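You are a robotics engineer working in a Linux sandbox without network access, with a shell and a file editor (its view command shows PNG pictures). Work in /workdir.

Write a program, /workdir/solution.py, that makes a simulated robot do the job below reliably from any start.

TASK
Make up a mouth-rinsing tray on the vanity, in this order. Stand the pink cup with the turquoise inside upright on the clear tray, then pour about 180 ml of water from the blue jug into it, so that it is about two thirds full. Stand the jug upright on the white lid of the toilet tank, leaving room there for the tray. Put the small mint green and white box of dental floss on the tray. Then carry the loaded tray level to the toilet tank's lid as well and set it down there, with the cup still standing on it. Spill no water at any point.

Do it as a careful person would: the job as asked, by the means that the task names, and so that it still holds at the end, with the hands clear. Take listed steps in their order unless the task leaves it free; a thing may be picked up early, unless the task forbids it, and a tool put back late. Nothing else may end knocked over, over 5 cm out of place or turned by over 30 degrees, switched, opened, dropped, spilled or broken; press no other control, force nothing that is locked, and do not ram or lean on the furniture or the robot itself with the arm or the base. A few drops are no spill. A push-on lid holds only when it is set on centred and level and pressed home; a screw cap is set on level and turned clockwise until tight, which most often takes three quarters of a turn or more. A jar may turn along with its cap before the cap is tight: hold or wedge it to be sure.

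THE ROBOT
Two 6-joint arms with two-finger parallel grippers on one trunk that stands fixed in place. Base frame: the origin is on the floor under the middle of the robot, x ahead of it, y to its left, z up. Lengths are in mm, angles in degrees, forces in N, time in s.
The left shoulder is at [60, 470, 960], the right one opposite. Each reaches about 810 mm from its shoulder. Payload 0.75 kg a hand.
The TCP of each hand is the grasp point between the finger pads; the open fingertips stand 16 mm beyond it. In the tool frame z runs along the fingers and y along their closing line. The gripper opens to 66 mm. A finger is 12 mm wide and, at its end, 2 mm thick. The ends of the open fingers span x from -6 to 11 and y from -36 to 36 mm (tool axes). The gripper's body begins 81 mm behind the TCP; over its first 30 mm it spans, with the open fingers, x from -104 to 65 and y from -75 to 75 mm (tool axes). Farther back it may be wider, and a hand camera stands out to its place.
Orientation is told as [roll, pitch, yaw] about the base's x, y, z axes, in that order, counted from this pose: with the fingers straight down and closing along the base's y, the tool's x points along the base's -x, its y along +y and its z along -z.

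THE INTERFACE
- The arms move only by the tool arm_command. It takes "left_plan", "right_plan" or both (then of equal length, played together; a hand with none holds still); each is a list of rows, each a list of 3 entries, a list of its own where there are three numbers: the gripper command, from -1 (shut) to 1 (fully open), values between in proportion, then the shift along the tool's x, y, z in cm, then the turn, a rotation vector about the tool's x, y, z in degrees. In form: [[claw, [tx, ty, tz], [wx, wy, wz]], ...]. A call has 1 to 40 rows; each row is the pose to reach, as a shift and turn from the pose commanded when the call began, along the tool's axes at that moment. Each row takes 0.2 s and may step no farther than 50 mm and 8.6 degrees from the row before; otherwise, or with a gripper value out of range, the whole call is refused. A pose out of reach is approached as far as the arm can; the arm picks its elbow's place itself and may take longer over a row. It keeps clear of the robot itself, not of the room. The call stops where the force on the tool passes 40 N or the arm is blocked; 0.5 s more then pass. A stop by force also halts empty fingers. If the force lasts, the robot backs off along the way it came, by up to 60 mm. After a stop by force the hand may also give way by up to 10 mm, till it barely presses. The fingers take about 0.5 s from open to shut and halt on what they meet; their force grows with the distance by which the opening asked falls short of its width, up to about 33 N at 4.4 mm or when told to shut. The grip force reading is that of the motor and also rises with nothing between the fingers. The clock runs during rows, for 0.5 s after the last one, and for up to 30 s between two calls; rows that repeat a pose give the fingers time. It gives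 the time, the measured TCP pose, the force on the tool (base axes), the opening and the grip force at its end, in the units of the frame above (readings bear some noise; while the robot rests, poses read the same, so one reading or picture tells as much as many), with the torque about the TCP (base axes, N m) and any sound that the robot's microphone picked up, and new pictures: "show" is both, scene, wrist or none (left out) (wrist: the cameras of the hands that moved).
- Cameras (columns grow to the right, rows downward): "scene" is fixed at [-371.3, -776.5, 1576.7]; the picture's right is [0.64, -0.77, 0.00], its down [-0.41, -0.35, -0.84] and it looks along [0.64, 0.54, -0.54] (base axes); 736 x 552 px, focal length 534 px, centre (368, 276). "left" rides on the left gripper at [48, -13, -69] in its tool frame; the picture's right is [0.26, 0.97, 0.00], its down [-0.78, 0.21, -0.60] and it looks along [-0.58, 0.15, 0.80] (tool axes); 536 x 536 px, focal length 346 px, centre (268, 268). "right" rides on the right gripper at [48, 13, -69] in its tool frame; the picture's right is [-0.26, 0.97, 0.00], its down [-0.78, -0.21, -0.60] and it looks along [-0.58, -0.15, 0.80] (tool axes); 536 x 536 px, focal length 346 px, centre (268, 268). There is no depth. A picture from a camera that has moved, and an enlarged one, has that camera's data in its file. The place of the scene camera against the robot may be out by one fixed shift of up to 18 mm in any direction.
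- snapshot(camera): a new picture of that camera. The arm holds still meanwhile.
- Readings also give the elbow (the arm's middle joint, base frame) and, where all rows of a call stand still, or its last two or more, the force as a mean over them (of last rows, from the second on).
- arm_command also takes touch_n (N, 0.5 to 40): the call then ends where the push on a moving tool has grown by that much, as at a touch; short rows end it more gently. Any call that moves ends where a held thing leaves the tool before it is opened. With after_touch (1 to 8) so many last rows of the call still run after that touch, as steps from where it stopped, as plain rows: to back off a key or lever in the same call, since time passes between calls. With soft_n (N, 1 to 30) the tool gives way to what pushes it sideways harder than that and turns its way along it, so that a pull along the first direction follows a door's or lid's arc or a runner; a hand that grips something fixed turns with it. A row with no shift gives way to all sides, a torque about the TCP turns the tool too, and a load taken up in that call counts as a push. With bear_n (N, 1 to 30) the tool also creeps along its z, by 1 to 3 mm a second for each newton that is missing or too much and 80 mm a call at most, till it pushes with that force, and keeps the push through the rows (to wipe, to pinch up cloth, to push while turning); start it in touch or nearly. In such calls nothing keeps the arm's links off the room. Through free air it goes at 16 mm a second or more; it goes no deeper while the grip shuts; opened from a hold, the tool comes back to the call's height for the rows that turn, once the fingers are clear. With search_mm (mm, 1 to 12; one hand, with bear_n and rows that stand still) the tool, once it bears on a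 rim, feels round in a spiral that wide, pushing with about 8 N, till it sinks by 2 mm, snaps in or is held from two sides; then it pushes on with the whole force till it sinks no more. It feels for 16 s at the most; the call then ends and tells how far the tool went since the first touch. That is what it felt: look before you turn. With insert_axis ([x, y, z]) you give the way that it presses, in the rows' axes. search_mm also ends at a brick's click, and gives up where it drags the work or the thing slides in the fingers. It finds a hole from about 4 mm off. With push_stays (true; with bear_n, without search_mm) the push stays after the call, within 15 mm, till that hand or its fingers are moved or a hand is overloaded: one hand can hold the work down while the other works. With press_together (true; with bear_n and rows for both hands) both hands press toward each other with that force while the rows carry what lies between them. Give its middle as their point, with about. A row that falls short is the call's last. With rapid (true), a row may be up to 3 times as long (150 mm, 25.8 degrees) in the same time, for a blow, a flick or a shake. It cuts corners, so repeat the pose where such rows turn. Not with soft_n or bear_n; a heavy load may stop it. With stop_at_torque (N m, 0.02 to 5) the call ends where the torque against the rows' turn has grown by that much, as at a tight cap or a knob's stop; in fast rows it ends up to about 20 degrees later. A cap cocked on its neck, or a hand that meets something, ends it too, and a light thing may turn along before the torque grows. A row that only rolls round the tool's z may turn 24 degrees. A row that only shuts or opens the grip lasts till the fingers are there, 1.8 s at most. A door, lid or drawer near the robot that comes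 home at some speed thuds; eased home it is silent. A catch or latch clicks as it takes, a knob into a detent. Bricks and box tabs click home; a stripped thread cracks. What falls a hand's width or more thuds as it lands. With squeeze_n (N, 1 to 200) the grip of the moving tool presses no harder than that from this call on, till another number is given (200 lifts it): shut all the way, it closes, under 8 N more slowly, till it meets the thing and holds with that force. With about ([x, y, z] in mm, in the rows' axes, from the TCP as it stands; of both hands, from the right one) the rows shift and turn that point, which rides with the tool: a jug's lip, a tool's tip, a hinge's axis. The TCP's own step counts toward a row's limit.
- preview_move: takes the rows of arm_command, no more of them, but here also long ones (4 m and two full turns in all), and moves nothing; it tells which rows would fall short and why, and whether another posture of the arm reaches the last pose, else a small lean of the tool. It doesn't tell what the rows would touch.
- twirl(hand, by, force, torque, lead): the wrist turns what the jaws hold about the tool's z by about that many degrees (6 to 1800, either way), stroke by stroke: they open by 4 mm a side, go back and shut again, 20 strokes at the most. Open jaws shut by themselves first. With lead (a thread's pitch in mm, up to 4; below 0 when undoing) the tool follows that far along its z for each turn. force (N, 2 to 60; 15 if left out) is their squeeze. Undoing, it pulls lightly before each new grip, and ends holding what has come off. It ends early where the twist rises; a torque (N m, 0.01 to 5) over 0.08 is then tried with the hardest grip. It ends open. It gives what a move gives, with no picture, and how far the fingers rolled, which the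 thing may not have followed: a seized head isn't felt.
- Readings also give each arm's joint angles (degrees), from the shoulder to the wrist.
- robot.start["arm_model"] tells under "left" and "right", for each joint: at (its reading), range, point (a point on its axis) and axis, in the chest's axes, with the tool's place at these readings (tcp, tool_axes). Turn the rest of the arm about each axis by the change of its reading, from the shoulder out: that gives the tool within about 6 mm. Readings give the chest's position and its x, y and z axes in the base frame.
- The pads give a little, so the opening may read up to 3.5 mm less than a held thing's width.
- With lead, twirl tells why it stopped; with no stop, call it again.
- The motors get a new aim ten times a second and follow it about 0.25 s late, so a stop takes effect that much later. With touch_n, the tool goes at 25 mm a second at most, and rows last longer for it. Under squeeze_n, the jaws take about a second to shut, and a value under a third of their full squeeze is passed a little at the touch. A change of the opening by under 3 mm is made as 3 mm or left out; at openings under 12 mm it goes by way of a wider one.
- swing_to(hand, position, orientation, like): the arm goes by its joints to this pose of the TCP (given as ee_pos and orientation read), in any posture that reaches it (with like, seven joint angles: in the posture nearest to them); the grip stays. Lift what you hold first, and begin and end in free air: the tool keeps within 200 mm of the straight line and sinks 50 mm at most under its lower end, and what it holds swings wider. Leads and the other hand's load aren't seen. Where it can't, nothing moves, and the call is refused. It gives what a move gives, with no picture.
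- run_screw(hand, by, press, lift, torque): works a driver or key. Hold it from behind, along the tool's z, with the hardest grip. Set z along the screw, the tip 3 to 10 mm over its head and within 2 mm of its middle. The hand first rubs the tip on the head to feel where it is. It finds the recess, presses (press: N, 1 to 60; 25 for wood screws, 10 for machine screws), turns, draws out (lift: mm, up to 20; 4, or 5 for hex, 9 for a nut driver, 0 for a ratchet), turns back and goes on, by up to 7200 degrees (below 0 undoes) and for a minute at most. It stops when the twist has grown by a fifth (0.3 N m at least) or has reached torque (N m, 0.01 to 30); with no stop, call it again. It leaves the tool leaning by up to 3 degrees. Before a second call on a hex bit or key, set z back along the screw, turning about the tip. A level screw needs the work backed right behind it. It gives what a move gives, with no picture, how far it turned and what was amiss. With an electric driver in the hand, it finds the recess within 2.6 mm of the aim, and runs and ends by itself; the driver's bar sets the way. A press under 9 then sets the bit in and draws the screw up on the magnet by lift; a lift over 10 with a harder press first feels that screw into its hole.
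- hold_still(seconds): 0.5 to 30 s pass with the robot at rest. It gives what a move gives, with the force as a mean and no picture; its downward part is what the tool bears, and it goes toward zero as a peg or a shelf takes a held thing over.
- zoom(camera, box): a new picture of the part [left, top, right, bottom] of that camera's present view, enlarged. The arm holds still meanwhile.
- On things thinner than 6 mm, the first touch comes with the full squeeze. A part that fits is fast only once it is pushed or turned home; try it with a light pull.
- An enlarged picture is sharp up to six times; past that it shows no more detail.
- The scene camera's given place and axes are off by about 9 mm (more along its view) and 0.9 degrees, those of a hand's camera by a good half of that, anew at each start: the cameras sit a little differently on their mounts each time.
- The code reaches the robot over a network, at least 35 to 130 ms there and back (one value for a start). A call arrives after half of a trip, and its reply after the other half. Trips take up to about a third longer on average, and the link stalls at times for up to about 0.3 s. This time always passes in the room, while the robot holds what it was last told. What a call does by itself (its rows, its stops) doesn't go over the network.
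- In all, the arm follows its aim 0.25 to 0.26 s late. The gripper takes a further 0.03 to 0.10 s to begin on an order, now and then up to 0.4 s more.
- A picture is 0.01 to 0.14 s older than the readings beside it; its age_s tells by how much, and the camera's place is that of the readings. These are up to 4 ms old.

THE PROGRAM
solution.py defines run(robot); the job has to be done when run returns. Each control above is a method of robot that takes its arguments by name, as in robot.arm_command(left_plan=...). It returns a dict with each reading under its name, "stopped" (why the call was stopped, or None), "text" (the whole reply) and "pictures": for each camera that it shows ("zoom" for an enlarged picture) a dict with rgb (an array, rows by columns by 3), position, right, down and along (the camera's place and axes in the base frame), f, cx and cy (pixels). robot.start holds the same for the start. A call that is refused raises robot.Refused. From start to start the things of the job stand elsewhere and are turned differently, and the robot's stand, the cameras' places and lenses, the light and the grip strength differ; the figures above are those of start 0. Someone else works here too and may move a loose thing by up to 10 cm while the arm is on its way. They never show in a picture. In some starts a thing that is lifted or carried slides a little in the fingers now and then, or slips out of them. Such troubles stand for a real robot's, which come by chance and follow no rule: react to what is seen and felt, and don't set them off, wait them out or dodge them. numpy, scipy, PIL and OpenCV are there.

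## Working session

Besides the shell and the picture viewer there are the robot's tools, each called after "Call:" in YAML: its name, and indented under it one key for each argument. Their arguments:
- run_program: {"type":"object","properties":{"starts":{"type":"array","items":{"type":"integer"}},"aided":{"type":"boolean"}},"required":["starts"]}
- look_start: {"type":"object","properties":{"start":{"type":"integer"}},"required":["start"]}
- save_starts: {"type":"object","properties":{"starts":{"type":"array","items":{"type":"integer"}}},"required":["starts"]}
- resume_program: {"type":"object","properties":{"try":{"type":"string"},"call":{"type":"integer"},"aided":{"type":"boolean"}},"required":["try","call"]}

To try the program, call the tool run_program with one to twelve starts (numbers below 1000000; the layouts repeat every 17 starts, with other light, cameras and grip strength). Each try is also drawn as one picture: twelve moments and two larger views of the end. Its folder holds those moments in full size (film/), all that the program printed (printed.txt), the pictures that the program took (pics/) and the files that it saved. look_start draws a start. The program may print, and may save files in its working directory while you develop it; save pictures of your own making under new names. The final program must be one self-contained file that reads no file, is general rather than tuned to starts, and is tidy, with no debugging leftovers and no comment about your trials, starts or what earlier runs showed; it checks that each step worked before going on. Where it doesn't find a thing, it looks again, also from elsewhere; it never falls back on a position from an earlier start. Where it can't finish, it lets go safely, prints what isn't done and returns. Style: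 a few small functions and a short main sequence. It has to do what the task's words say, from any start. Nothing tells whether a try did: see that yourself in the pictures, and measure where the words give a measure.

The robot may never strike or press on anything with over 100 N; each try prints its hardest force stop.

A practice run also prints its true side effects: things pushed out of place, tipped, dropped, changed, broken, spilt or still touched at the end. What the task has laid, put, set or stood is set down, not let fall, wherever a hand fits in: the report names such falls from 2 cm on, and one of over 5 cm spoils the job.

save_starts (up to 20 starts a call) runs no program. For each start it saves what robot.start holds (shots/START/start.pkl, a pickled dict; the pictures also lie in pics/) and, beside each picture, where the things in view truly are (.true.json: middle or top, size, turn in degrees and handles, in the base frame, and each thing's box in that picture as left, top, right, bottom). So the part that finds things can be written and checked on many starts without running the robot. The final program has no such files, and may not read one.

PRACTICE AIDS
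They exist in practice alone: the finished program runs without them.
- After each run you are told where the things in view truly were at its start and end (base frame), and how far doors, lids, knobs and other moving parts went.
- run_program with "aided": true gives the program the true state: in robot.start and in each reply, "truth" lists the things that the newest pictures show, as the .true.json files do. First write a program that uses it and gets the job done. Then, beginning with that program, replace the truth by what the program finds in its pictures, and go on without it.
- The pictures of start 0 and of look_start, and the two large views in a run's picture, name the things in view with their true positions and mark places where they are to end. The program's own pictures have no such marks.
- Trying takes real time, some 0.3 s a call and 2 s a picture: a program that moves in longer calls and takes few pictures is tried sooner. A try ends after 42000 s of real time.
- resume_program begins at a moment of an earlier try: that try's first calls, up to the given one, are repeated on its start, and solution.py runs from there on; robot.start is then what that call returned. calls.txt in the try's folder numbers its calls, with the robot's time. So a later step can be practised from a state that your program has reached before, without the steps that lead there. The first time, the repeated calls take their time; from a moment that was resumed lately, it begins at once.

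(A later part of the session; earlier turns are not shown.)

View /workdir/pics/m_scene1.png

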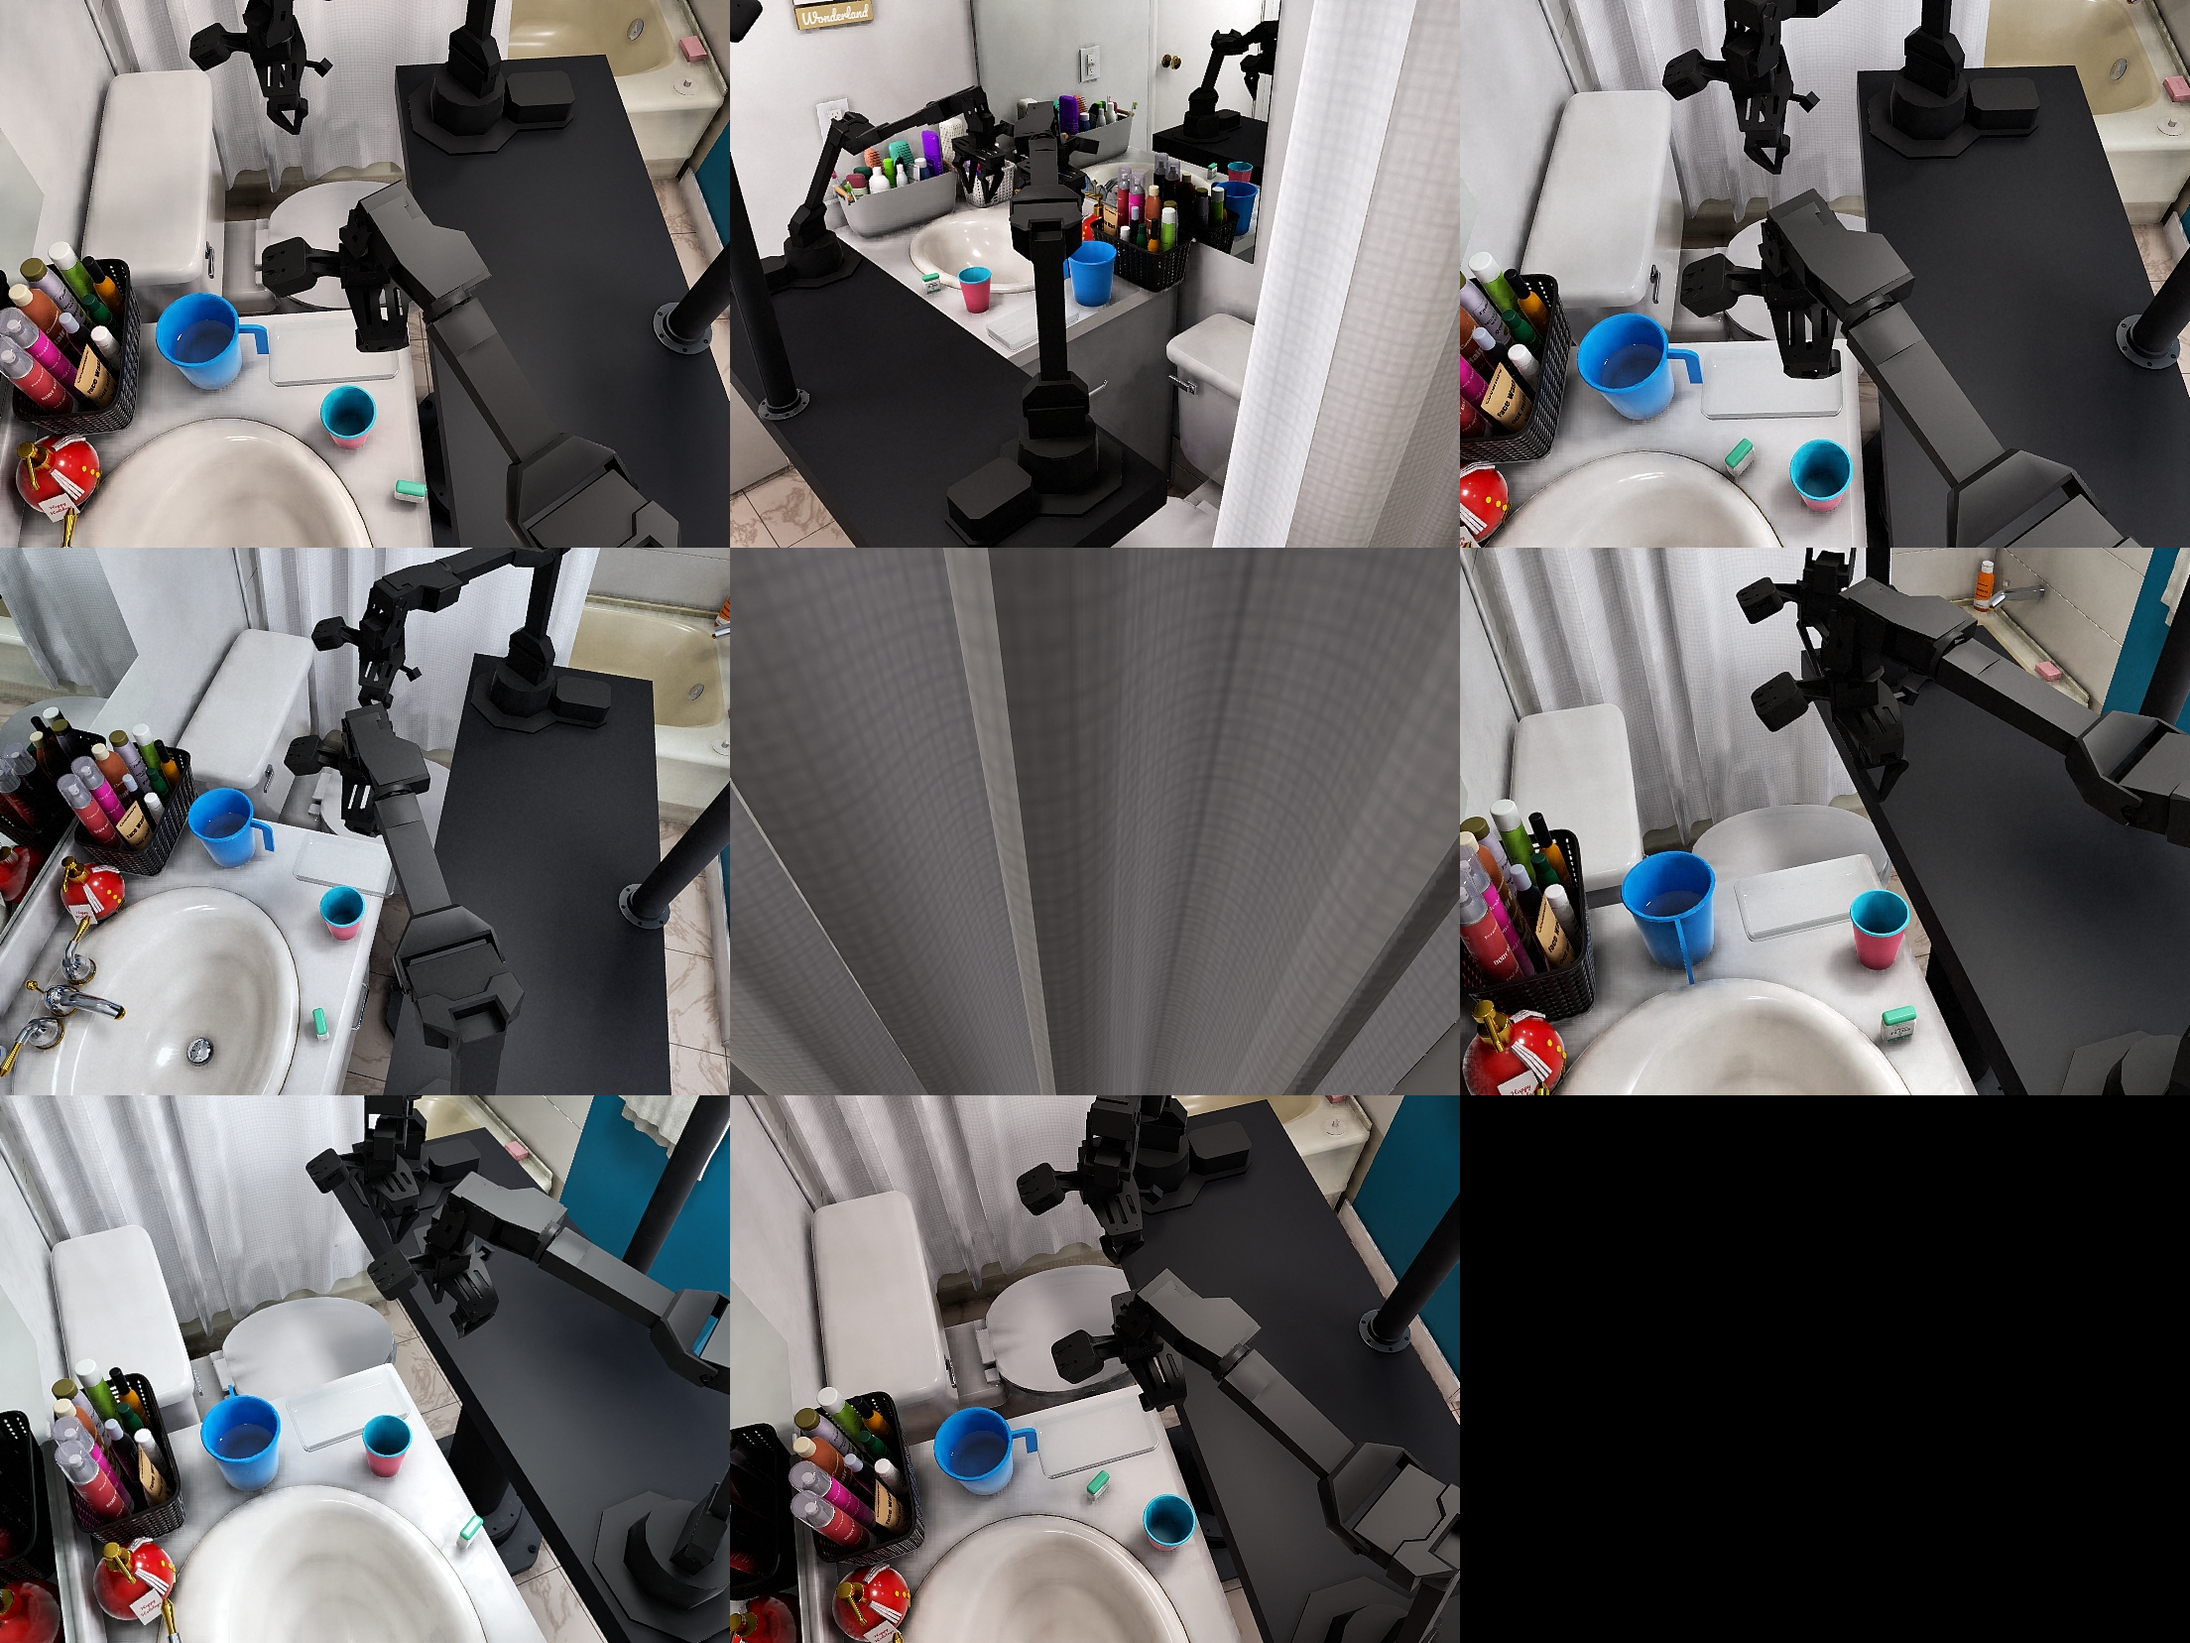

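```bash
cd /workdir; python3 -c "
from PIL import Image
ims=[]
for i in (1,2,4,13):
  for c in ('left','right'):
    ims.append(Image.open(f'shots/{i}/pics/000_{c}.png'))
w,h=ims[0].size
M=Image.new('RGB',(w*4,h*2))
for k,im in enumerate(ims): M.paste(im,((k//2)*w,(k%2)*h))
M.save('pics/m.png')
"; cat shots/1/pics/000_left.true.json | head -c 1500
```

```text
{"time_s": 0.0, "things": [{"name": "rinsing cup", "centre": [313.0, 99.0, 825.0], "size": [76.0, 76.0, 90.0], "yaw": -13.0, "tilt": 0, "foot_top_z": [780.0, 870.0], "box": [200, 75, 289, 169]}, {"name": "clear tray", "top": [330.0, -20.0, 783.0], "size": [170.0, 80.0], "yaw": 0.0}, {"name": "bath jug", "centre": [500.0, -20.0, 843.0], "size": [151.0, 109.0, 125.0], "yaw": 180.0, "tilt": 0, "foot_top_z": [780.0, 905.0], "box": [66, 208, 160, 332]}, {"name": "toilet tank lid", "top": [676.0, -493.0, 720.0], "size": [460.0, 180.0], "yaw": -90.0}, {"name": "dental floss box", "centre": [252.0, 318.0, 798.0], "size": [42.0, 18.0, 36.0], "yaw": 123.0, "tilt": 0, "foot_top_z": [780.0, 816.0], "box": [434, 90, 487, 123]}, {"name": "clear tray", "centre": [330.0, -20.0, 794.0], "size": [200.0, 105.0, 28.0], "yaw": 0.0, "tilt": 0, "foot_top_z": [780.0, 808.0], "box": [66, 0, 192, 191]}, {"name": "floss box lid", "centre": [252.0, 318.0, 822.0], "handles": [[260.0, 323.0, 822.0]], "moves": "turns", "axis": [0.54, -0.84, 0.0], "pivot": [244.0, 313.0, 816.0], "now": -0.0, "shut_open": [0.0, 140.0], "box": [449, 98, 494, 127]}, {"name": "argan oil bottle cap", "centre": [666.0, -108.0, 941.0], "size": [19.0, 18.0, 50.0], "yaw": -90.0, "tilt": 0, "foot_top_z": [916.0, 966.0]}, {"name": "aloe gel bottle cap", "centre": [702.0, -119.0, 967.0], "size": [34.0, 31.0, 30.0], "yaw": -90.0, "tilt": 0, "foot_top_z": [952.0, 982.0]}, {"name":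 "tea tree oil bottle cap", "centre": [670.0, -64.0, 924.0
```

View /workdir/pics/m.png

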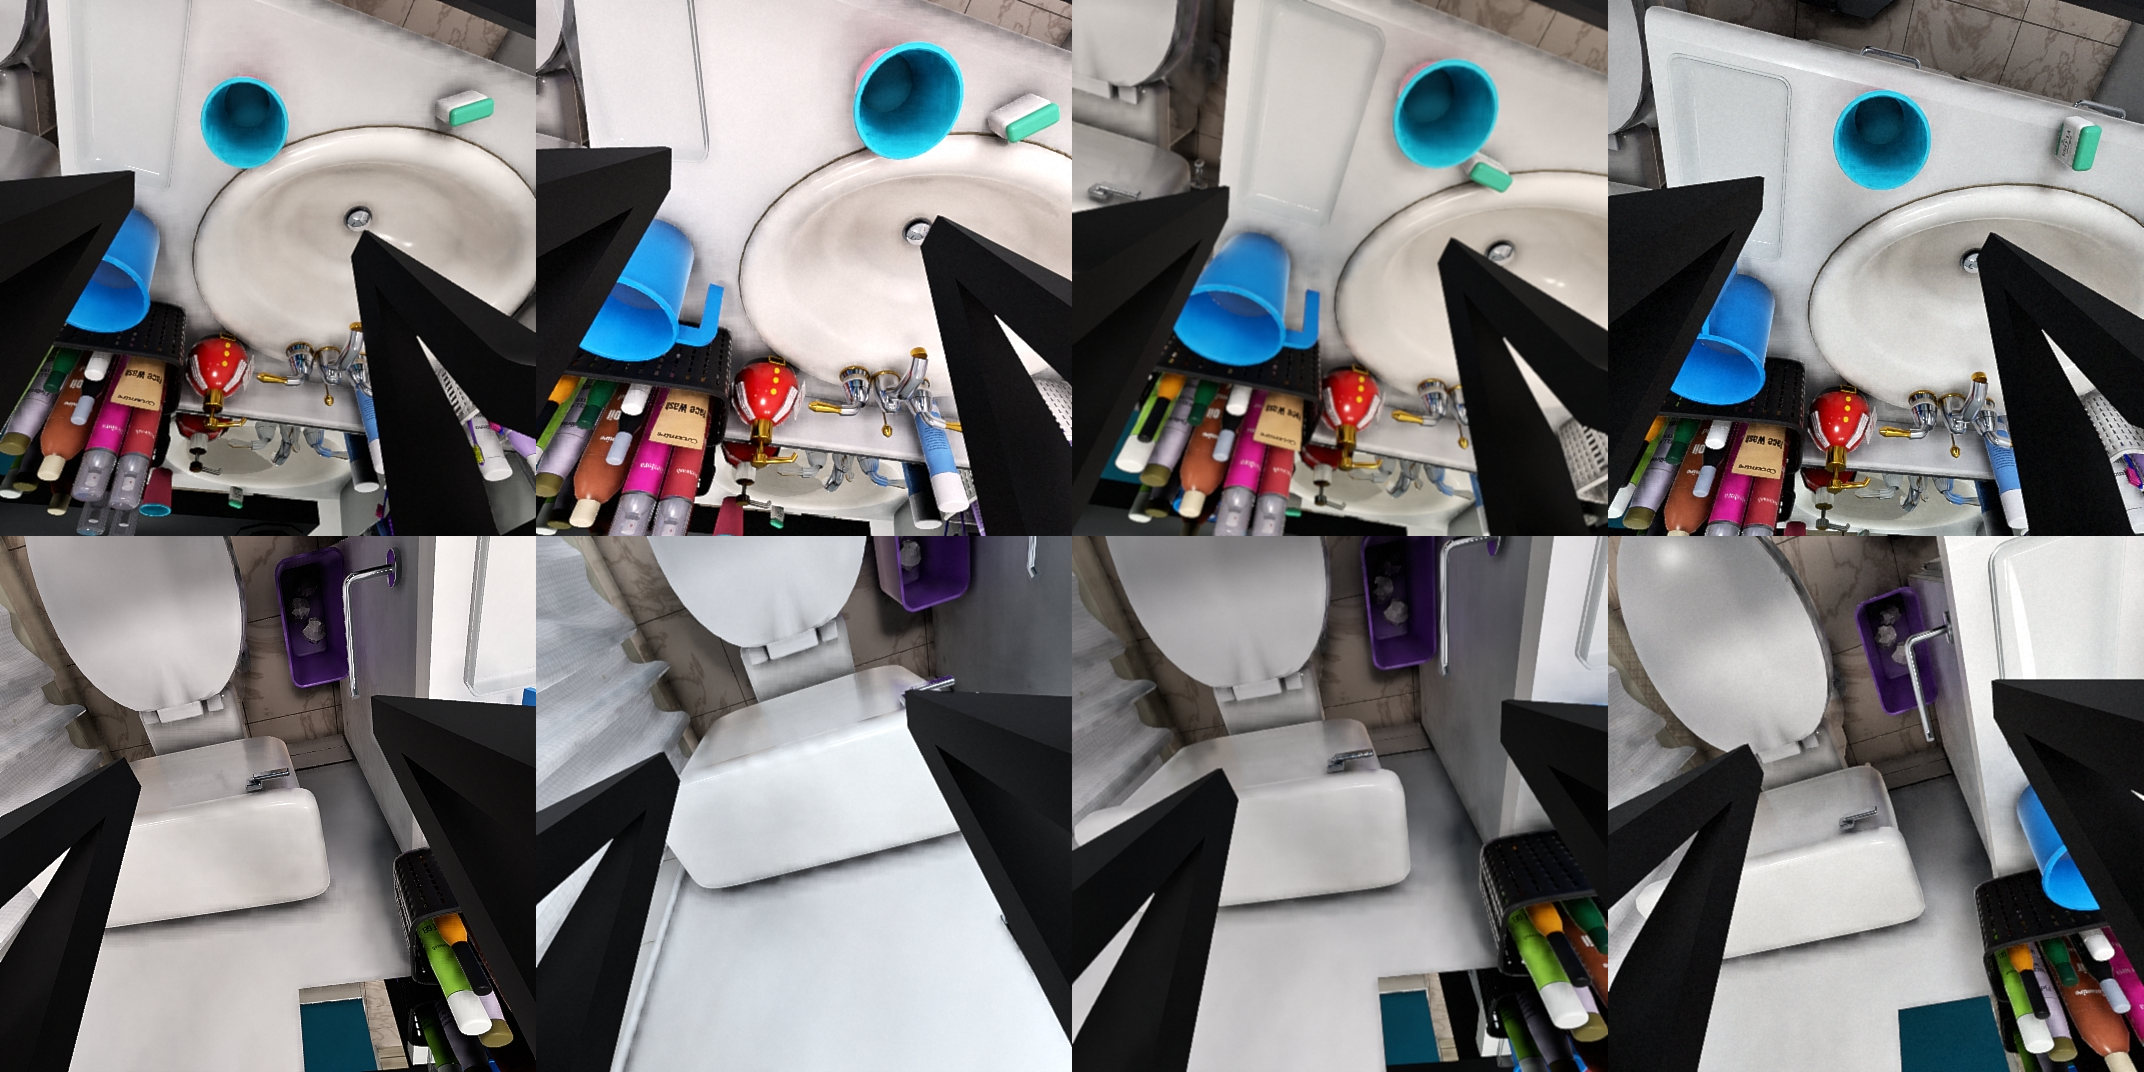

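```bash
mkdir -p /workdir/dev; cd /workdir; cat > dev/base.py <<'E'
import numpy as np, pickle
from scipy.spatial.transform import Rotation as Rot
R0=np.diag([-1.,1,-1])
def rv(v): return Rot.from_rotvec(np.radians(v)).as_matrix()
def logr(R): return np.degrees(Rot.from_matrix(R).as_rotvec())
def ori2R(o): return Rot.from_euler('xyz',o,degrees=True).as_matrix()@R0
def R2ori(R): return Rot.from_matrix(R@R0).as_euler('xyz',degrees=True)
def unit(v): v=np.asarray(v,float); return v/np.linalg.norm(v)
CAMP={'left':np.array([48.,-13,-69]),'right':np.array([48.,13,-69])}
def camR(side):
    s=1 if side=='left' else -1
    a=unit([-0.5773,0.1535*s,0.802]); r=unit([0.2557*s,0.9668,0]); r=unit(r-a*(a@r)); return np.c_[r,np.cross(a,r),a]
def fk(m,q):
    p=np.array(m['tcp'],float); R=np.array(m['tool_axes'],float).T
    for j in range(6,-1,-1):
        ax=np.array(m['axis'][j],float)
        if not ax.any(): continue
        Q=rv(unit(ax)*(q[j]-m['at'][j])); c=np.array(m['point'][j]); p=c+Q@(p-c); R=Q@R
    return p+[0,0,960],R
class Rig:
    def __init__(s,robot):
        s.r=robot; s.last=robot.start; s.log=[('start',{},robot.start)]
        s.cmd={h:s.pose(h) for h in('left','right')}; s.grip={'left':1.,'right':1.}
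    def pose(s,h): return np.array(s.last[h+'_ee_pos']),ori2R(s.last[h+'_orientation'])
    def call(s,name,**k):
        r=getattr(s.r,name)(**k); s.log.append((name,k,r))
        if 'left_ee_pos' in r: s.last=r
        if r.get('stopped'): print('STOP',r['stopped'])
        return r
    def go(s,h,p,R,step=30,turn=6,hold=1,show=None,grip=None,**k):
        if grip is not None: s.grip[h]=grip
        p0,Ra=s.cmd[h]; p=np.array(p,float)
        d=Ra.T@(p-p0); w=logr(Ra.T@R)
        n=int(max(1,np.ceil(np.linalg.norm(d)/step),np.ceil(np.linalg.norm(w)/turn)))
        if n+hold>40:
            s.go(h,(p+p0)/2,Ra@rv(w/2),step,turn,0); return s.go(h,p,R,step,turn,hold,show,**k)
        rows=[[s.grip[h],list(d*min(i,n)/n/10),list(w*min(i,n)/n)] for i in range(1,n+1+hold)]
        if show: k['show']=show
        r=s.call('arm_command',**{h+'_plan':rows},**k)
        s.cmd[h]=(p,R)
        pm,Rm=s.pose(h)
        print(h,'to',p.round(0),'err',(pm-p).round(1),logr(Rm@R.T).round(1),'F',r[h+'_ft_force'],'q',r[h+'_joint angles'],'w',r[h+'_width'])
        return r
    def save(s,name='log.pkl'): pickle.dump(s.log,open(name,'wb'))
def toolR(z,x):
    z=unit(z); x=np.array(x,float); x=unit(x-z*(x@z)); return np.c_[x,np.cross(z,x),z]
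def look(h,cam,target,xhint):
    "tool pose with the camera at cam looking at target; tool x roughly along xhint"
    a=unit(np.array(target,float)-cam); C=camR(h); at=C[:,2]
    A=toolR(at,[1,0,0]); B=toolR(a,xhint); R=B@A.T
    return np.array(cam)-R@CAMP[h],R
E
cat > solution.py <<'E'
import sys,os
sys.path.insert(0,'/workdir/dev')
print(os.getcwd())
from base import *
def run(robot):
    g=Rig(robot)
    print([m for m in dir(robot) if not m.startswith('_')])
    try:
        g.go('left',[280,250,1080],ori2R([0,0,0]),show='wrist')
        r=g.go('right',[330,-130,960],ori2R([0,0,60]),show='wrist')
        print(r['text']); print(r.keys())
        g.go('right',[330,-80,880],ori2R([0,0,90]),show='wrist')
        g.go('right',[330,-110,850],ori2R([0,0,90]),show='wrist')
        g.go('right',[330,-180,900],ori2R([0,-30,90]),show='wrist')
        g.go('right',[330,-180,810],ori2R([0,-45,90]),show='wrist')
        g.call('zoom',camera='right',box=[0,0,268,268])
        g.go('right',[420,-180,850],ori2R([0,-45,80]),show='wrist')
        g.go('right',[420,-130,1000],ori2R([0,-10,60]),show='wrist')
        g.go('right',[480,-60,980],ori2R([0,-20,45]),show='wrist')
    finally:
        g.save()
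E
```

```text
(no output)
```

Call:
run_program:
  starts: [1]
  aided: true

```text
start 1: the program ran to its end; ended at 17 s after 10 calls; force stops 0; side effects: none; picture: runs/002_start1/film.png
truly, at the start (base frame, mm): rinsing cup middle [313.0, 99.0, 825.0], turned -13.0 degrees; clear tray top [330.0, -20.0, 783.0], turned 0.0 degrees; bath jug middle [500.0, -20.0, 843.0], turned 180.0 degrees; toilet tank lid top [676.0, -493.0, 720.0], turned -90.0 degrees; dental floss box middle [252.0, 318.0, 798.0], turned 123.0 degrees; clear tray middle [330.0, -20.0, 794.0], turned 0.0 degrees; floss box lid middle [252.0, 318.0, 822.0], turned to -0.0 degrees (shut 0.0, open 140.0); argan oil bottle cap middle [666.0, -108.0, 941.0], turned -90.0 degrees; aloe gel bottle cap middle [702.0, -119.0, 967.0], turned -90.0 degrees; tea tree oil bottle cap middle [670.0, -64.0, 924.0], turned -90.0 degrees; argan oil bottle middle [666.0, -108.0, 872.0], turned -90.0 degrees; nail remover bottle cap middle [656.0, -19.0, 906.0], turned -90.0 degrees; aloe gel bottle middle [702.0, -119.0, 880.0], turned -90.0 degrees; serum bottle cap middle [687.0, -21.0, 947.0], turned -90.0 degrees; micellar water bottle cap middle [735.0, -94.0, 975.0], turned -90.0 degrees
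truly, at the end (base frame, mm): rinsing cup middle [313.0, 99.0, 825.0], turned -13.0 degrees; clear tray top [330.0, -20.0, 783.0], turned 0.0 degrees; bath jug middle [500.0, -20.0, 843.0], turned 180.0 degrees; toilet tank lid top [676.0, -493.0, 720.0], turned -90.0 degrees; dental floss box middle [252.0, 318.0, 798.0], turned 123.0 degrees; clear tray middle [330.0, -20.0, 794.0], turned 0.0 degrees; argan oil bottle cap middle [666.0, -108.0, 941.0], turned -90.0 degrees; nail remover bottle cap middle [656.0, -19.0, 906.0], turned -90.0 degrees; tea tree oil bottle cap middle [670.0, -64.0, 924.0], turned -90.0 degrees; serum bottle cap middle [687.0, -21.0, 947.0], turned -90.0 degrees; aloe gel bottle cap middle [702.0, -119.0, 967.0], turned -90.0 degrees; nail remover bottle middle [656.0, -19.0, 847.0], turned -90.0 degrees; argan oil bottle middle [666.0, -108.0, 872.0], turned -90.0 degrees; tea tree oil bottle middle [670.0, -64.0, 856.0], turned -90.0 degrees; serum bottle middle [687.0, -21.0, 870.0], turned -90.0 degrees; face wash tube middle [663.0, 42.0, 869.0], turned -98.0 degrees
truly, parts that move: floss box lid turns from 0 (shut) to 140 (open) degrees: -0 at the start, -0 to -0 on the way, -0 at the end; flush lever turns from 0 (shut) to 35 (open) degrees: -0 at the start, -0 to -0 on the way, -0 at the end; right tip-out tray turns from 0 (shut) to 42 (open) degrees: -0 at the start, -0 to -0 on the way, -0 at the end
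/workdir/runs/002_start1
['Refused', 'start']
left to [ 280.  250. 1080.] err [ 1.7 -3.1 -2.1] [ 0.2  0.6 -0.1] F [10.1, -11.5, 7.7] q [45.0, -8.0, 0.0, 95.7, 0.3, 93.0, 44.8] w 66.1
right to [ 330. -130.  960.] err [ 0.7 -2.9  0.6] [-0.5  0.3 -0.3] F [-9.8, -12.4, -2.8] q [51.3, 16.6, 0.0, 86.9, -0.1, 77.1, -8.4] w 66.1
clock: 4.9
left_ee_pos: [281.5, 247.4, 1077.6]
left_orientation: [0.2, 0.6, -0.1]
left_ft_force: [7.7, -8.9, 4.0]
left_torque: [0.22, 0.01, 0.05]
left_width: 66.1
left_grip_force: 0.0
left_joint angles: [44.9, -8.1, 0.0, 95.8, 0.3, 92.9, 44.8]
left_elbow: [72.0, 458.0, 1265.1]
right_ee_pos: [330.7, -132.9, 960.6]
right_orientation: [0.0, 0.6, 59.7]
right_ft_force: [-9.8, -12.4, -2.8]
right_torque: [-0.31, 0.29, -0.02]
right_width: 66.1
right_grip_force: 0.0
right_joint angles: [51.3, 16.6, 0.0, 86.9, -0.1, 77.1, -8.4]
right_elbow: [149.1, -359.0, 1230.0]
right joints allow a turn about the tool's z of: [180.0, -160.0]
chest position: [0.1, 0.1, 960.1]
chest axes: [[1.0, 0.0, 0.0], [0.0, 1.0, 0.0], [0.0, 0.0, 1.0]]
dict_keys(['stopped', 'text', 'clock', 'left_ee_pos', 'left_orientation', 'left_ft_force', 'left_torque', 'left_width', 'left_grip_force', 'left_joint angles', 'left_elbow', 'right_ee_pos', 'right_orientation', 'right_ft_force', 'right_torque', 'right_width', 'right_grip_force', 'right_joint angles', 'right_elbow', "right joints allow a turn about the tool's z of", 'chest position', 'chest axes', 'truth', 'pictures'])
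right to [330. -80. 880.] err [ 0.2 -3.  -0.4] [-0.4  0.1 -0.3] F [-9.2, -13.5, 1.0] q [55.1, 28.7, 0.0, 83.9, -0.2, 67.8, -34.5] w 66.1
right to [ 330. -110.  850.] err [-0.8  1.2 -8.1] [-0.9  0.5 -0. ] F [9.0, 11.8, -1.1] q [53.4, 28.6, 0.0, 92.1, -0.2, 60.3, -36.6] w 66.1
right to [ 330. -180.  900.] err [-0.7  0.9 -7.4] [-0.7  1.   0.2] F [11.3, 9.1, -2.4] q [35.3, 7.2, 0.0, 120.5, 37.9, 41.7, -81.2] w 66.1
right to [ 330. -180.  810.] err [4.  1.8 5.8] [ 0.3 -0.6  0.1] F [2.2, 2.2, 4.8] q [28.8, 21.2, 0.0, 129.4, 86.2, 38.3, -137.4] w 66.1
right to [ 420. -180.  850.] err [-4.   2.1  3.6] [0.  0.1 0.6] F [-12.9, -5.5, 2.6] q [24.6, 21.5, 0.0, 116.4, 72.8, 37.9, -114.9] w 66.1
right to [ 420. -130. 1000.] err [-0.1 -2.6 -0.8] [ 0.1  0.  -0.1] F [-13.0, -13.4, -6.1] q [41.8, 20.6, 0.0, 74.0, 3.3, 75.9, -18.7] w 66.1
right to [480. -60. 980.] err [ 0.2 -3.1 -0.6] [-0.5  0.5 -0. ] F [-16.0, -16.0, -4.1] q [44.0, 34.5, 0.0, 56.6, 0.4, 69.7, -1.1] w 66.1
```

```bash
cd /workdir; ls -R runs/002_start1 | head -70; cat runs/002_start1/calls.txt | cut -c1-200; cat > dev/mont.py <<'E'
import sys,glob
from PIL import Image, ImageDraw
def mont(files,out,cols=4,scale=1.0):
    ims=[Image.open(f).convert('RGB') for f in files]
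    w=max(i.size[0] for i in ims); h=max(i.size[1] for i in ims)
    rows=(len(ims)+cols-1)//cols
    M=Image.new('RGB',(w*cols,h*rows))
    for k,(im,f) in enumerate(zip(ims,files)):
        ImageDraw.Draw(im).text((3,3),f.split('/')[-1],fill=(255,0,0)); M.paste(im,((k%cols)*w,(k//cols)*h))
    if scale!=1: M=M.resize((int(M.size[0]*scale),int(M.size[1]*scale)),Image.LANCZOS)
    M.save(out)
if __name__=='__main__':
    mont(sys.argv[3:],'/workdir/pics/m.png',int(sys.argv[1]),float(sys.argv[2]))
E
python3 dev/mont.py 3 1 $(ls runs/002_start1/pics/*.png | grep -v 000_ | tail -9)
```

```text
runs/002_start1:
calls.txt
film
film.png
log.pkl
pics
printed.txt
solution.py

runs/002_start1/film:
00_0s.png
01_0s.png
02_7s.png
03_7s.png
04_7s.png
05_7s.png
06_13s.png
07_13s.png
08_13s.png
09_13s.png
10_17s.png
11_17s.png

runs/002_start1/pics:
000_left.json
000_left.png
000_right.json
000_right.png
000_scene.json
000_scene.png
001_left.json
001_left.png
002_right.json
002_right.png
003_right.json
003_right.png
005_right.json
005_right.png
006_right.json
006_right.png
007_right.json
007_right.png
008_zoom.json
008_zoom.png
009_right.json
009_right.png
011_right.json
011_right.png
012_right.json
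012_right.png
1 2.0 s arm_command
2 4.9 s arm_command
3 6.7 s arm_command
4 7.9 s arm_command
5 9.8 s arm_command
6 11.4 s arm_command
7 11.5 s zoom
8 13.2 s arm_command
9 15.4 s arm_command
10 17.0 s arm_command
```

View /workdir/pics/m.png

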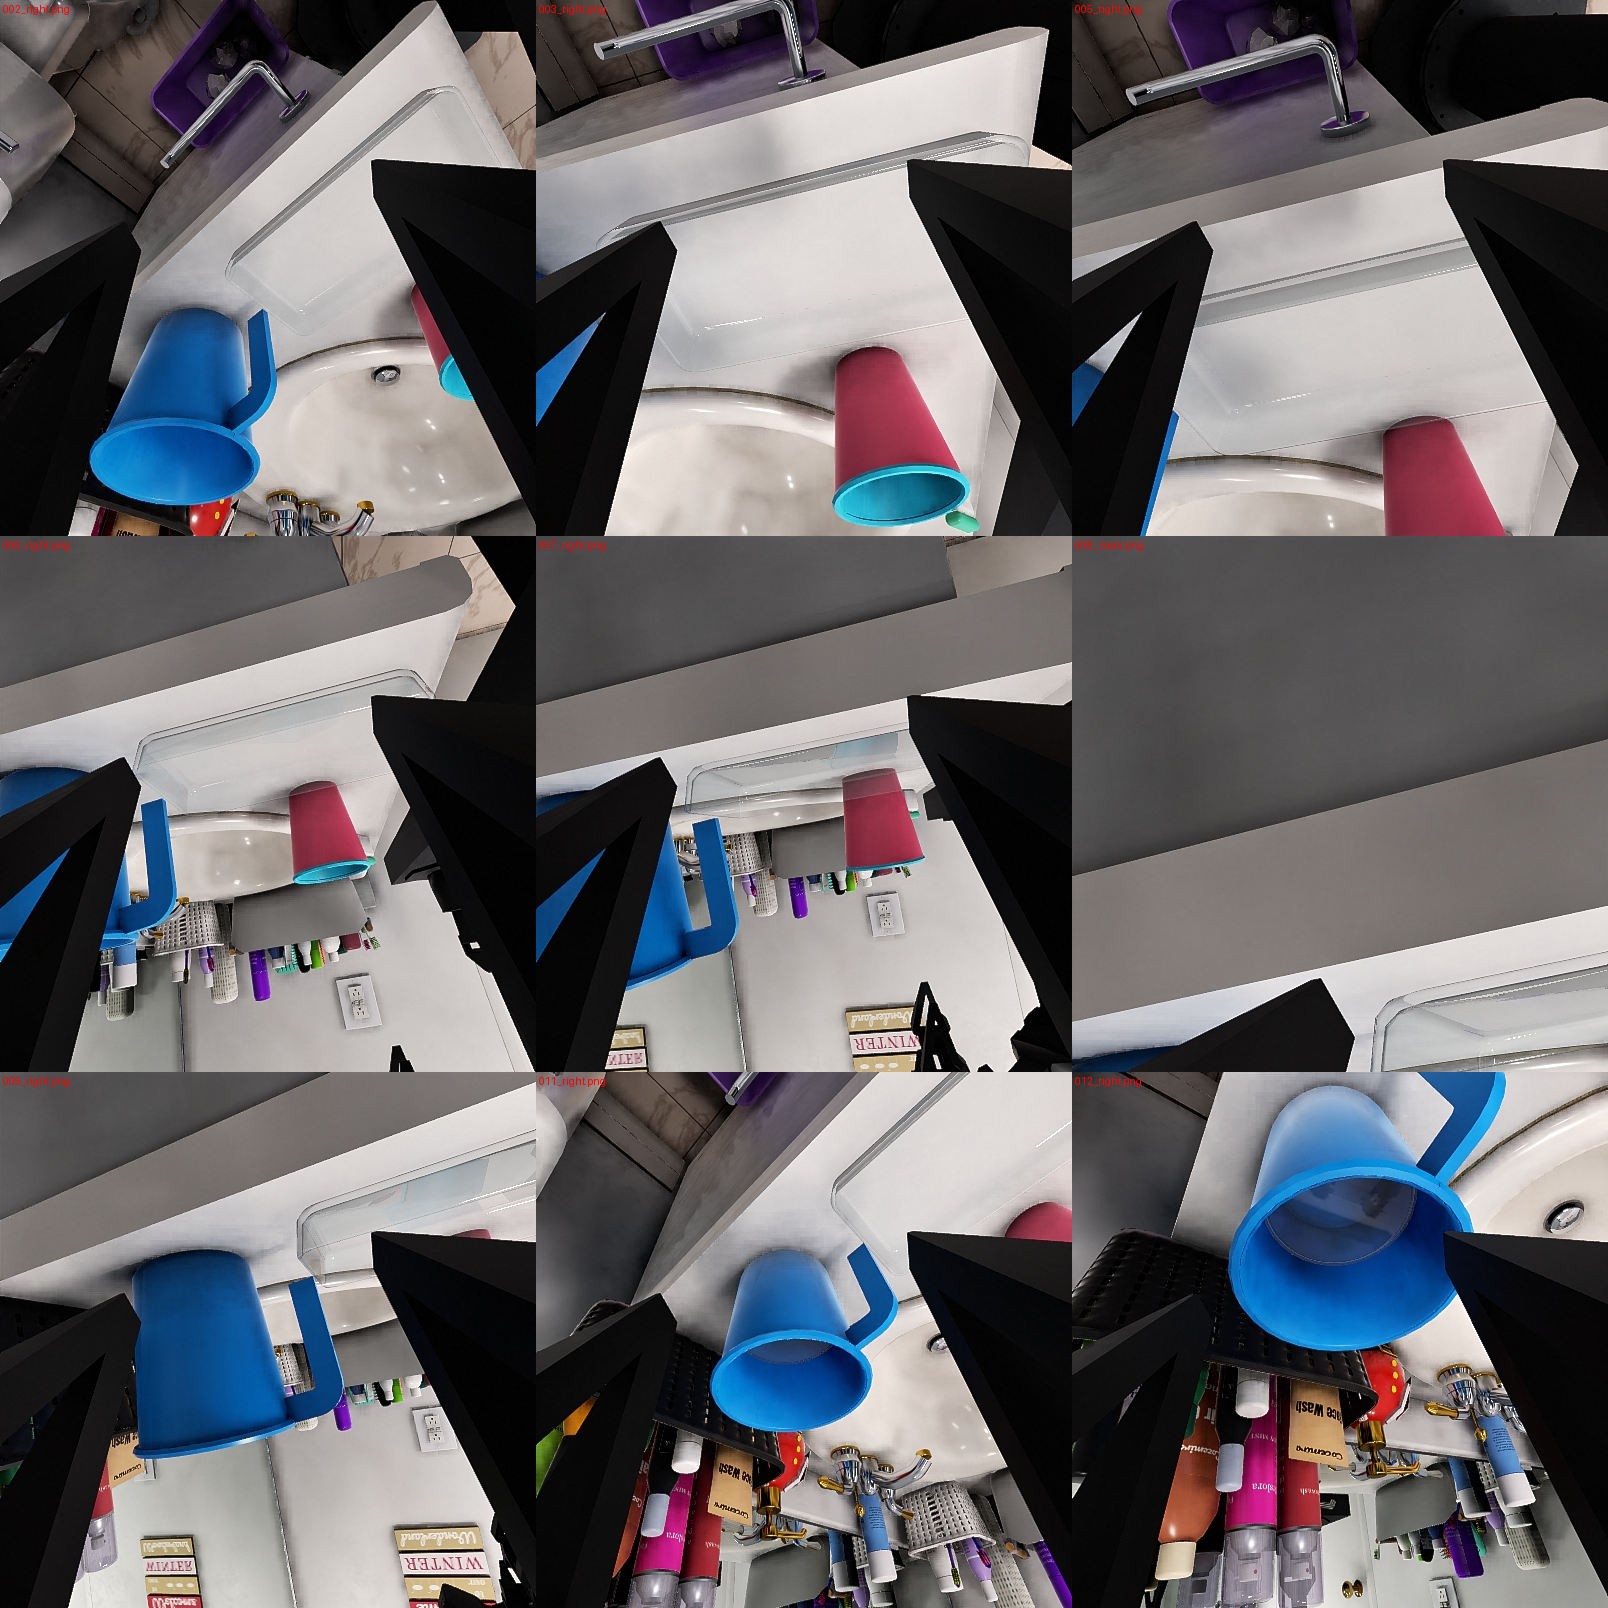

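```bash
cd /workdir; cat > solution.py <<'E'
import sys,os
sys.path.insert(0,'/workdir/dev')
from base import *
def px(pic,P):
    d=np.array(P,float)-pic['position']; z=d@pic['along']; return pic['cx']+pic['f']*(d@pic['right'])/z, pic['cy']+pic['f']*(d@pic['down'])/z
def run(robot):
    g=Rig(robot)
    def zm(h,r,P,w):
        u,v=px(r['pictures'][h],P); u=int(np.clip(u,w,536-w)); v=int(np.clip(v,w,536-w))
        g.call('zoom',camera=h,box=[u-w,v-w,u+w,v+w])
    try:
        g.go('left',[280,250,1080],ori2R([0,0,0]))
        g.go('right',[330,-230,960],ori2R([0,0,60]))
        r=g.go('right',[380,-210,850],ori2R([0,-35,80]),show='wrist',hold=3)
        r=g.go('right',[380,-190,800],ori2R([0,-50,80]),show='wrist',hold=3)
        zm('right',r,[420,-70,800],60)
        zm('right',r,[313,99,825],90)
        r=g.go('right',[480,-210,830],ori2R([0,-50,75]),show='wrist',hold=3)
        zm('right',r,[500,-20,850],130)
        g.go('right',[330,-230,960],ori2R([0,0,60]))
        g.go('right',[330,-330,1060],ori2R([0,0,30]))
        for cam,t in (([330,-20,1100],[330,-20,780]),([290,-20,1000],[330,-20,780]),([420,20,1050],[400,0,780]),([300,100,1080],[300,100,780])):
            p,R=look('left',cam,t,[-.5,.8,0])
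            r=g.go('left',p,R,show='wrist',hold=3)
    finally:
        g.save()
E
```

```text
(no output)
```

Call:
run_program:
  starts: [1]
  aided: true

```text
start 1: the program ran to its end; ended at 25 s after 14 calls; force stops 0; side effects: none; picture: runs/003_start1/film.png
truly, at the start (base frame, mm): rinsing cup middle [313.0, 99.0, 825.0], turned -13.0 degrees; clear tray top [330.0, -20.0, 783.0], turned 0.0 degrees; bath jug middle [500.0, -20.0, 843.0], turned 180.0 degrees; toilet tank lid top [676.0, -493.0, 720.0], turned -90.0 degrees; dental floss box middle [252.0, 318.0, 798.0], turned 123.0 degrees; clear tray middle [330.0, -20.0, 794.0], turned 0.0 degrees; floss box lid middle [252.0, 318.0, 822.0], turned to -0.0 degrees (shut 0.0, open 140.0); argan oil bottle cap middle [666.0, -108.0, 941.0], turned -90.0 degrees; aloe gel bottle cap middle [702.0, -119.0, 967.0], turned -90.0 degrees; tea tree oil bottle cap middle [670.0, -64.0, 924.0], turned -90.0 degrees; argan oil bottle middle [666.0, -108.0, 872.0], turned -90.0 degrees; nail remover bottle cap middle [656.0, -19.0, 906.0], turned -90.0 degrees; aloe gel bottle middle [702.0, -119.0, 880.0], turned -90.0 degrees; serum bottle cap middle [687.0, -21.0, 947.0], turned -90.0 degrees; micellar water bottle cap middle [735.0, -94.0, 975.0], turned -90.0 degrees
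truly, at the end (base frame, mm): rinsing cup middle [313.0, 99.0, 825.0], turned -13.0 degrees; clear tray top [330.0, -20.0, 783.0], turned 0.0 degrees; bath jug middle [500.0, -20.0, 843.0], turned 180.0 degrees; toilet tank lid top [676.0, -493.0, 720.0], turned -90.0 degrees; dental floss box middle [252.0, 318.0, 798.0], turned 123.0 degrees; clear tray middle [330.0, -20.0, 794.0], turned 0.0 degrees; floss box lid middle [252.0, 318.0, 822.0], turned to -0.0 degrees (shut 0.0, open 140.0); right tip-out tray middle [257.0, 139.0, 649.0], turned to -0.0 degrees (shut 0.0, open 42.0); argan oil bottle cap middle [666.0, -108.0, 941.0], turned -90.0 degrees; basin stopper middle [475.0, 340.0, 660.0], slid to 0.0 (shut 0.0, open 10.0); aloe gel bottle cap middle [702.0, -119.0, 967.0], turned -90.0 degrees
truly, parts that move: floss box lid turns from 0 (shut) to 140 (open) degrees: -0 at the start, -0 to -0 on the way, -0 at the end; flush lever turns from 0 (shut) to 35 (open) degrees: -0 at the start, -0 to -0 on the way, -0 at the end; body mist can button slides from 0 (shut) to 3 (open) mm: -0 at the start, -0 to -0 on the way, -0 at the end; face wash tube flip lid turns from 0 (shut) to 150 (open) degrees: -0 at the start, -0 to -0 on the way, -0 at the end; soap dispenser pump slides from 0 (shut) to 14 (open) mm: -0 at the start, -0 to -0 on the way, -0 at the end; basin cold tap turns from 0 (shut) to 80 (open) degrees: 0 at the start, 0 to 0 on the way, 0 at the end; basin stopper slides from 0 (shut) to 10 (open) mm: 0 at the start, 0 to 0 on the way, 0 at the end; right tip-out tray turns from 0 (shut) to 42 (open) degrees: -0 at the start, -0 to -0 on the way, -0 at the end
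left to [ 280.  250. 1080.] err [ 1.7 -3.1 -2.1] [ 0.2  0.6 -0.1] F [10.1, -11.5, 7.7] q [45.0, -8.0, 0.0, 95.7, 0.3, 93.0, 44.8] w 66.1
right to [ 330. -230.  960.] err [2.  0.5 5.3] [ 0.6 -0.6 -0.2] F [1.8, 1.0, 6.2] q [41.5, 2.9, 0.0, 104.9, 0.1, 71.5, -18.4] w 66.1
right to [ 380. -210.  850.] err [0.5 3.9 5.4] [ 0.5 -0.4  0.3] F [2.9, 0.7, 6.3] q [26.5, 14.0, 0.0, 122.9, 56.9, 33.8, -100.0] w 66.1
right to [ 380. -190.  800.] err [2.7 2.7 3.9] [ 0.2 -0.6  0.2] F [5.0, 2.3, 3.8] q [24.0, 27.1, 0.0, 126.4, 99.2, 40.1, -145.8] w 66.1
right to [ 480. -210.  830.] err [-1.5  0.5  0.7] [ 0.1 -0.   0.1] F [-13.6, -2.6, 4.7] q [16.6, 30.3, 0.0, 109.7, 80.8, 41.5, -124.2] w 66.1
right to [ 330. -230.  960.] err [  0.4  -2.2 -10.7] [-1.   0.9 -0.1] F [-0.2, -0.4, -10.0] q [41.4, 4.7, 0.0, 105.8, -0.2, 70.9, -18.4] w 66.1
right to [ 330. -330. 1060.] err [-0.6  2.6 -7.7] [-0.5  1.2  0.4] F [-1.3, 0.5, -10.1] q [27.8, -9.5, 0.0, 102.1, 0.1, 88.7, -2.6] w 66.1
left to [ 329.  -19. 1015.] err [-17.  101.3  24.3] [ -3.6 -14.1  20.1] F [-19.6, 25.2, -12.8] q [52.9, 41.0, 0.0, 34.4, 11.7, 125.1, 24.7] w 66.1
left to [304. -19. 916.] err [ 9.6 90.6 11.1] [ -2.3 -13.1  19.6] F [14.9, -20.5, 2.4] q [56.7, 40.6, 0.0, 55.8, 1.9, 102.9, 25.5] w 66.1
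left to [413.  15. 965.] err [-26.6 126.5  42.5] [ -3.5 -13.9  19.5] F [-23.5, 20.0, -9.5] q [41.1, 39.5, 0.0, 43.3, 10.9, 118.4, 8.3] w 66.1
left to [299. 101. 995.] err [-46.8  82.8   0.1] [ -2.5 -13.3  19.6] F [13.6, -14.2, 1.6] q [51.0, 13.1, 0.0, 88.7, 9.0, 100.8, 17.5] w 66.1
```

```bash
cd /workdir; python3 dev/mont.py 3 1 $(ls runs/003_start1/pics/*.png | grep -v 000_ | tail -9); python3 -c "
import pickle
L=pickle.load(open('runs/003_start1/log.pkl','rb'))
print(L[-4][2]['text'][:700]); print({k:v for k,v in L[5][2]['pictures']['zoom'].items() if k!='rgb'}); print(L[5][2].keys())"
```

```text
clock: 18.5
left_ee_pos: [312.1, 82.3, 1039.3]
left_orientation: [-2.2, 22.9, -33.6]
left_ft_force: [-19.6, 25.2, -12.8]
left_torque: [-0.23, -0.27, 0.08]
left_width: 66.1
left_grip_force: 0.0
left_joint angles: [52.9, 41.0, 0.0, 34.4, 11.7, 125.1, 24.7]
left_elbow: [206.0, 276.9, 1147.1]
left hand out of reach, approached as far as the arm can: row 7 (row 7: joint 5 at its end (1 is at the shoulder); short by 3.0 mm and 1.0 degrees)
right_ee_pos: [329.3, -327.9, 1053.6]
right_orientation: [0.1, 1.1, 30.3]
right_ft_force: [4.2, 2.4, -4.2]
right_torque: [0.08, -0.27, 0.05]
right_width: 66.1
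right_grip_force: 0.0
right_joint angles: [27.8, -9.6, 0.0, 102.0, 0.1, 88.7, -2.6]
right_elbow: [68.0,
{'position': array([ 354.9, -268.6,  810.5]), 'right': array([-0.9264,  0.3263,  0.1884]), 'down': array([0.1997, 0.0013, 0.9798]), 'along': array([ 0.3194,  0.9452, -0.0664]), 'f': 1546.2, 'cx': 250.1, 'cy': 250.1, 'age_s': 0.055}
dict_keys(['stopped', 'text', '4.47 times; it has an f, cx and cy of its own', 'truth', 'pictures'])
```

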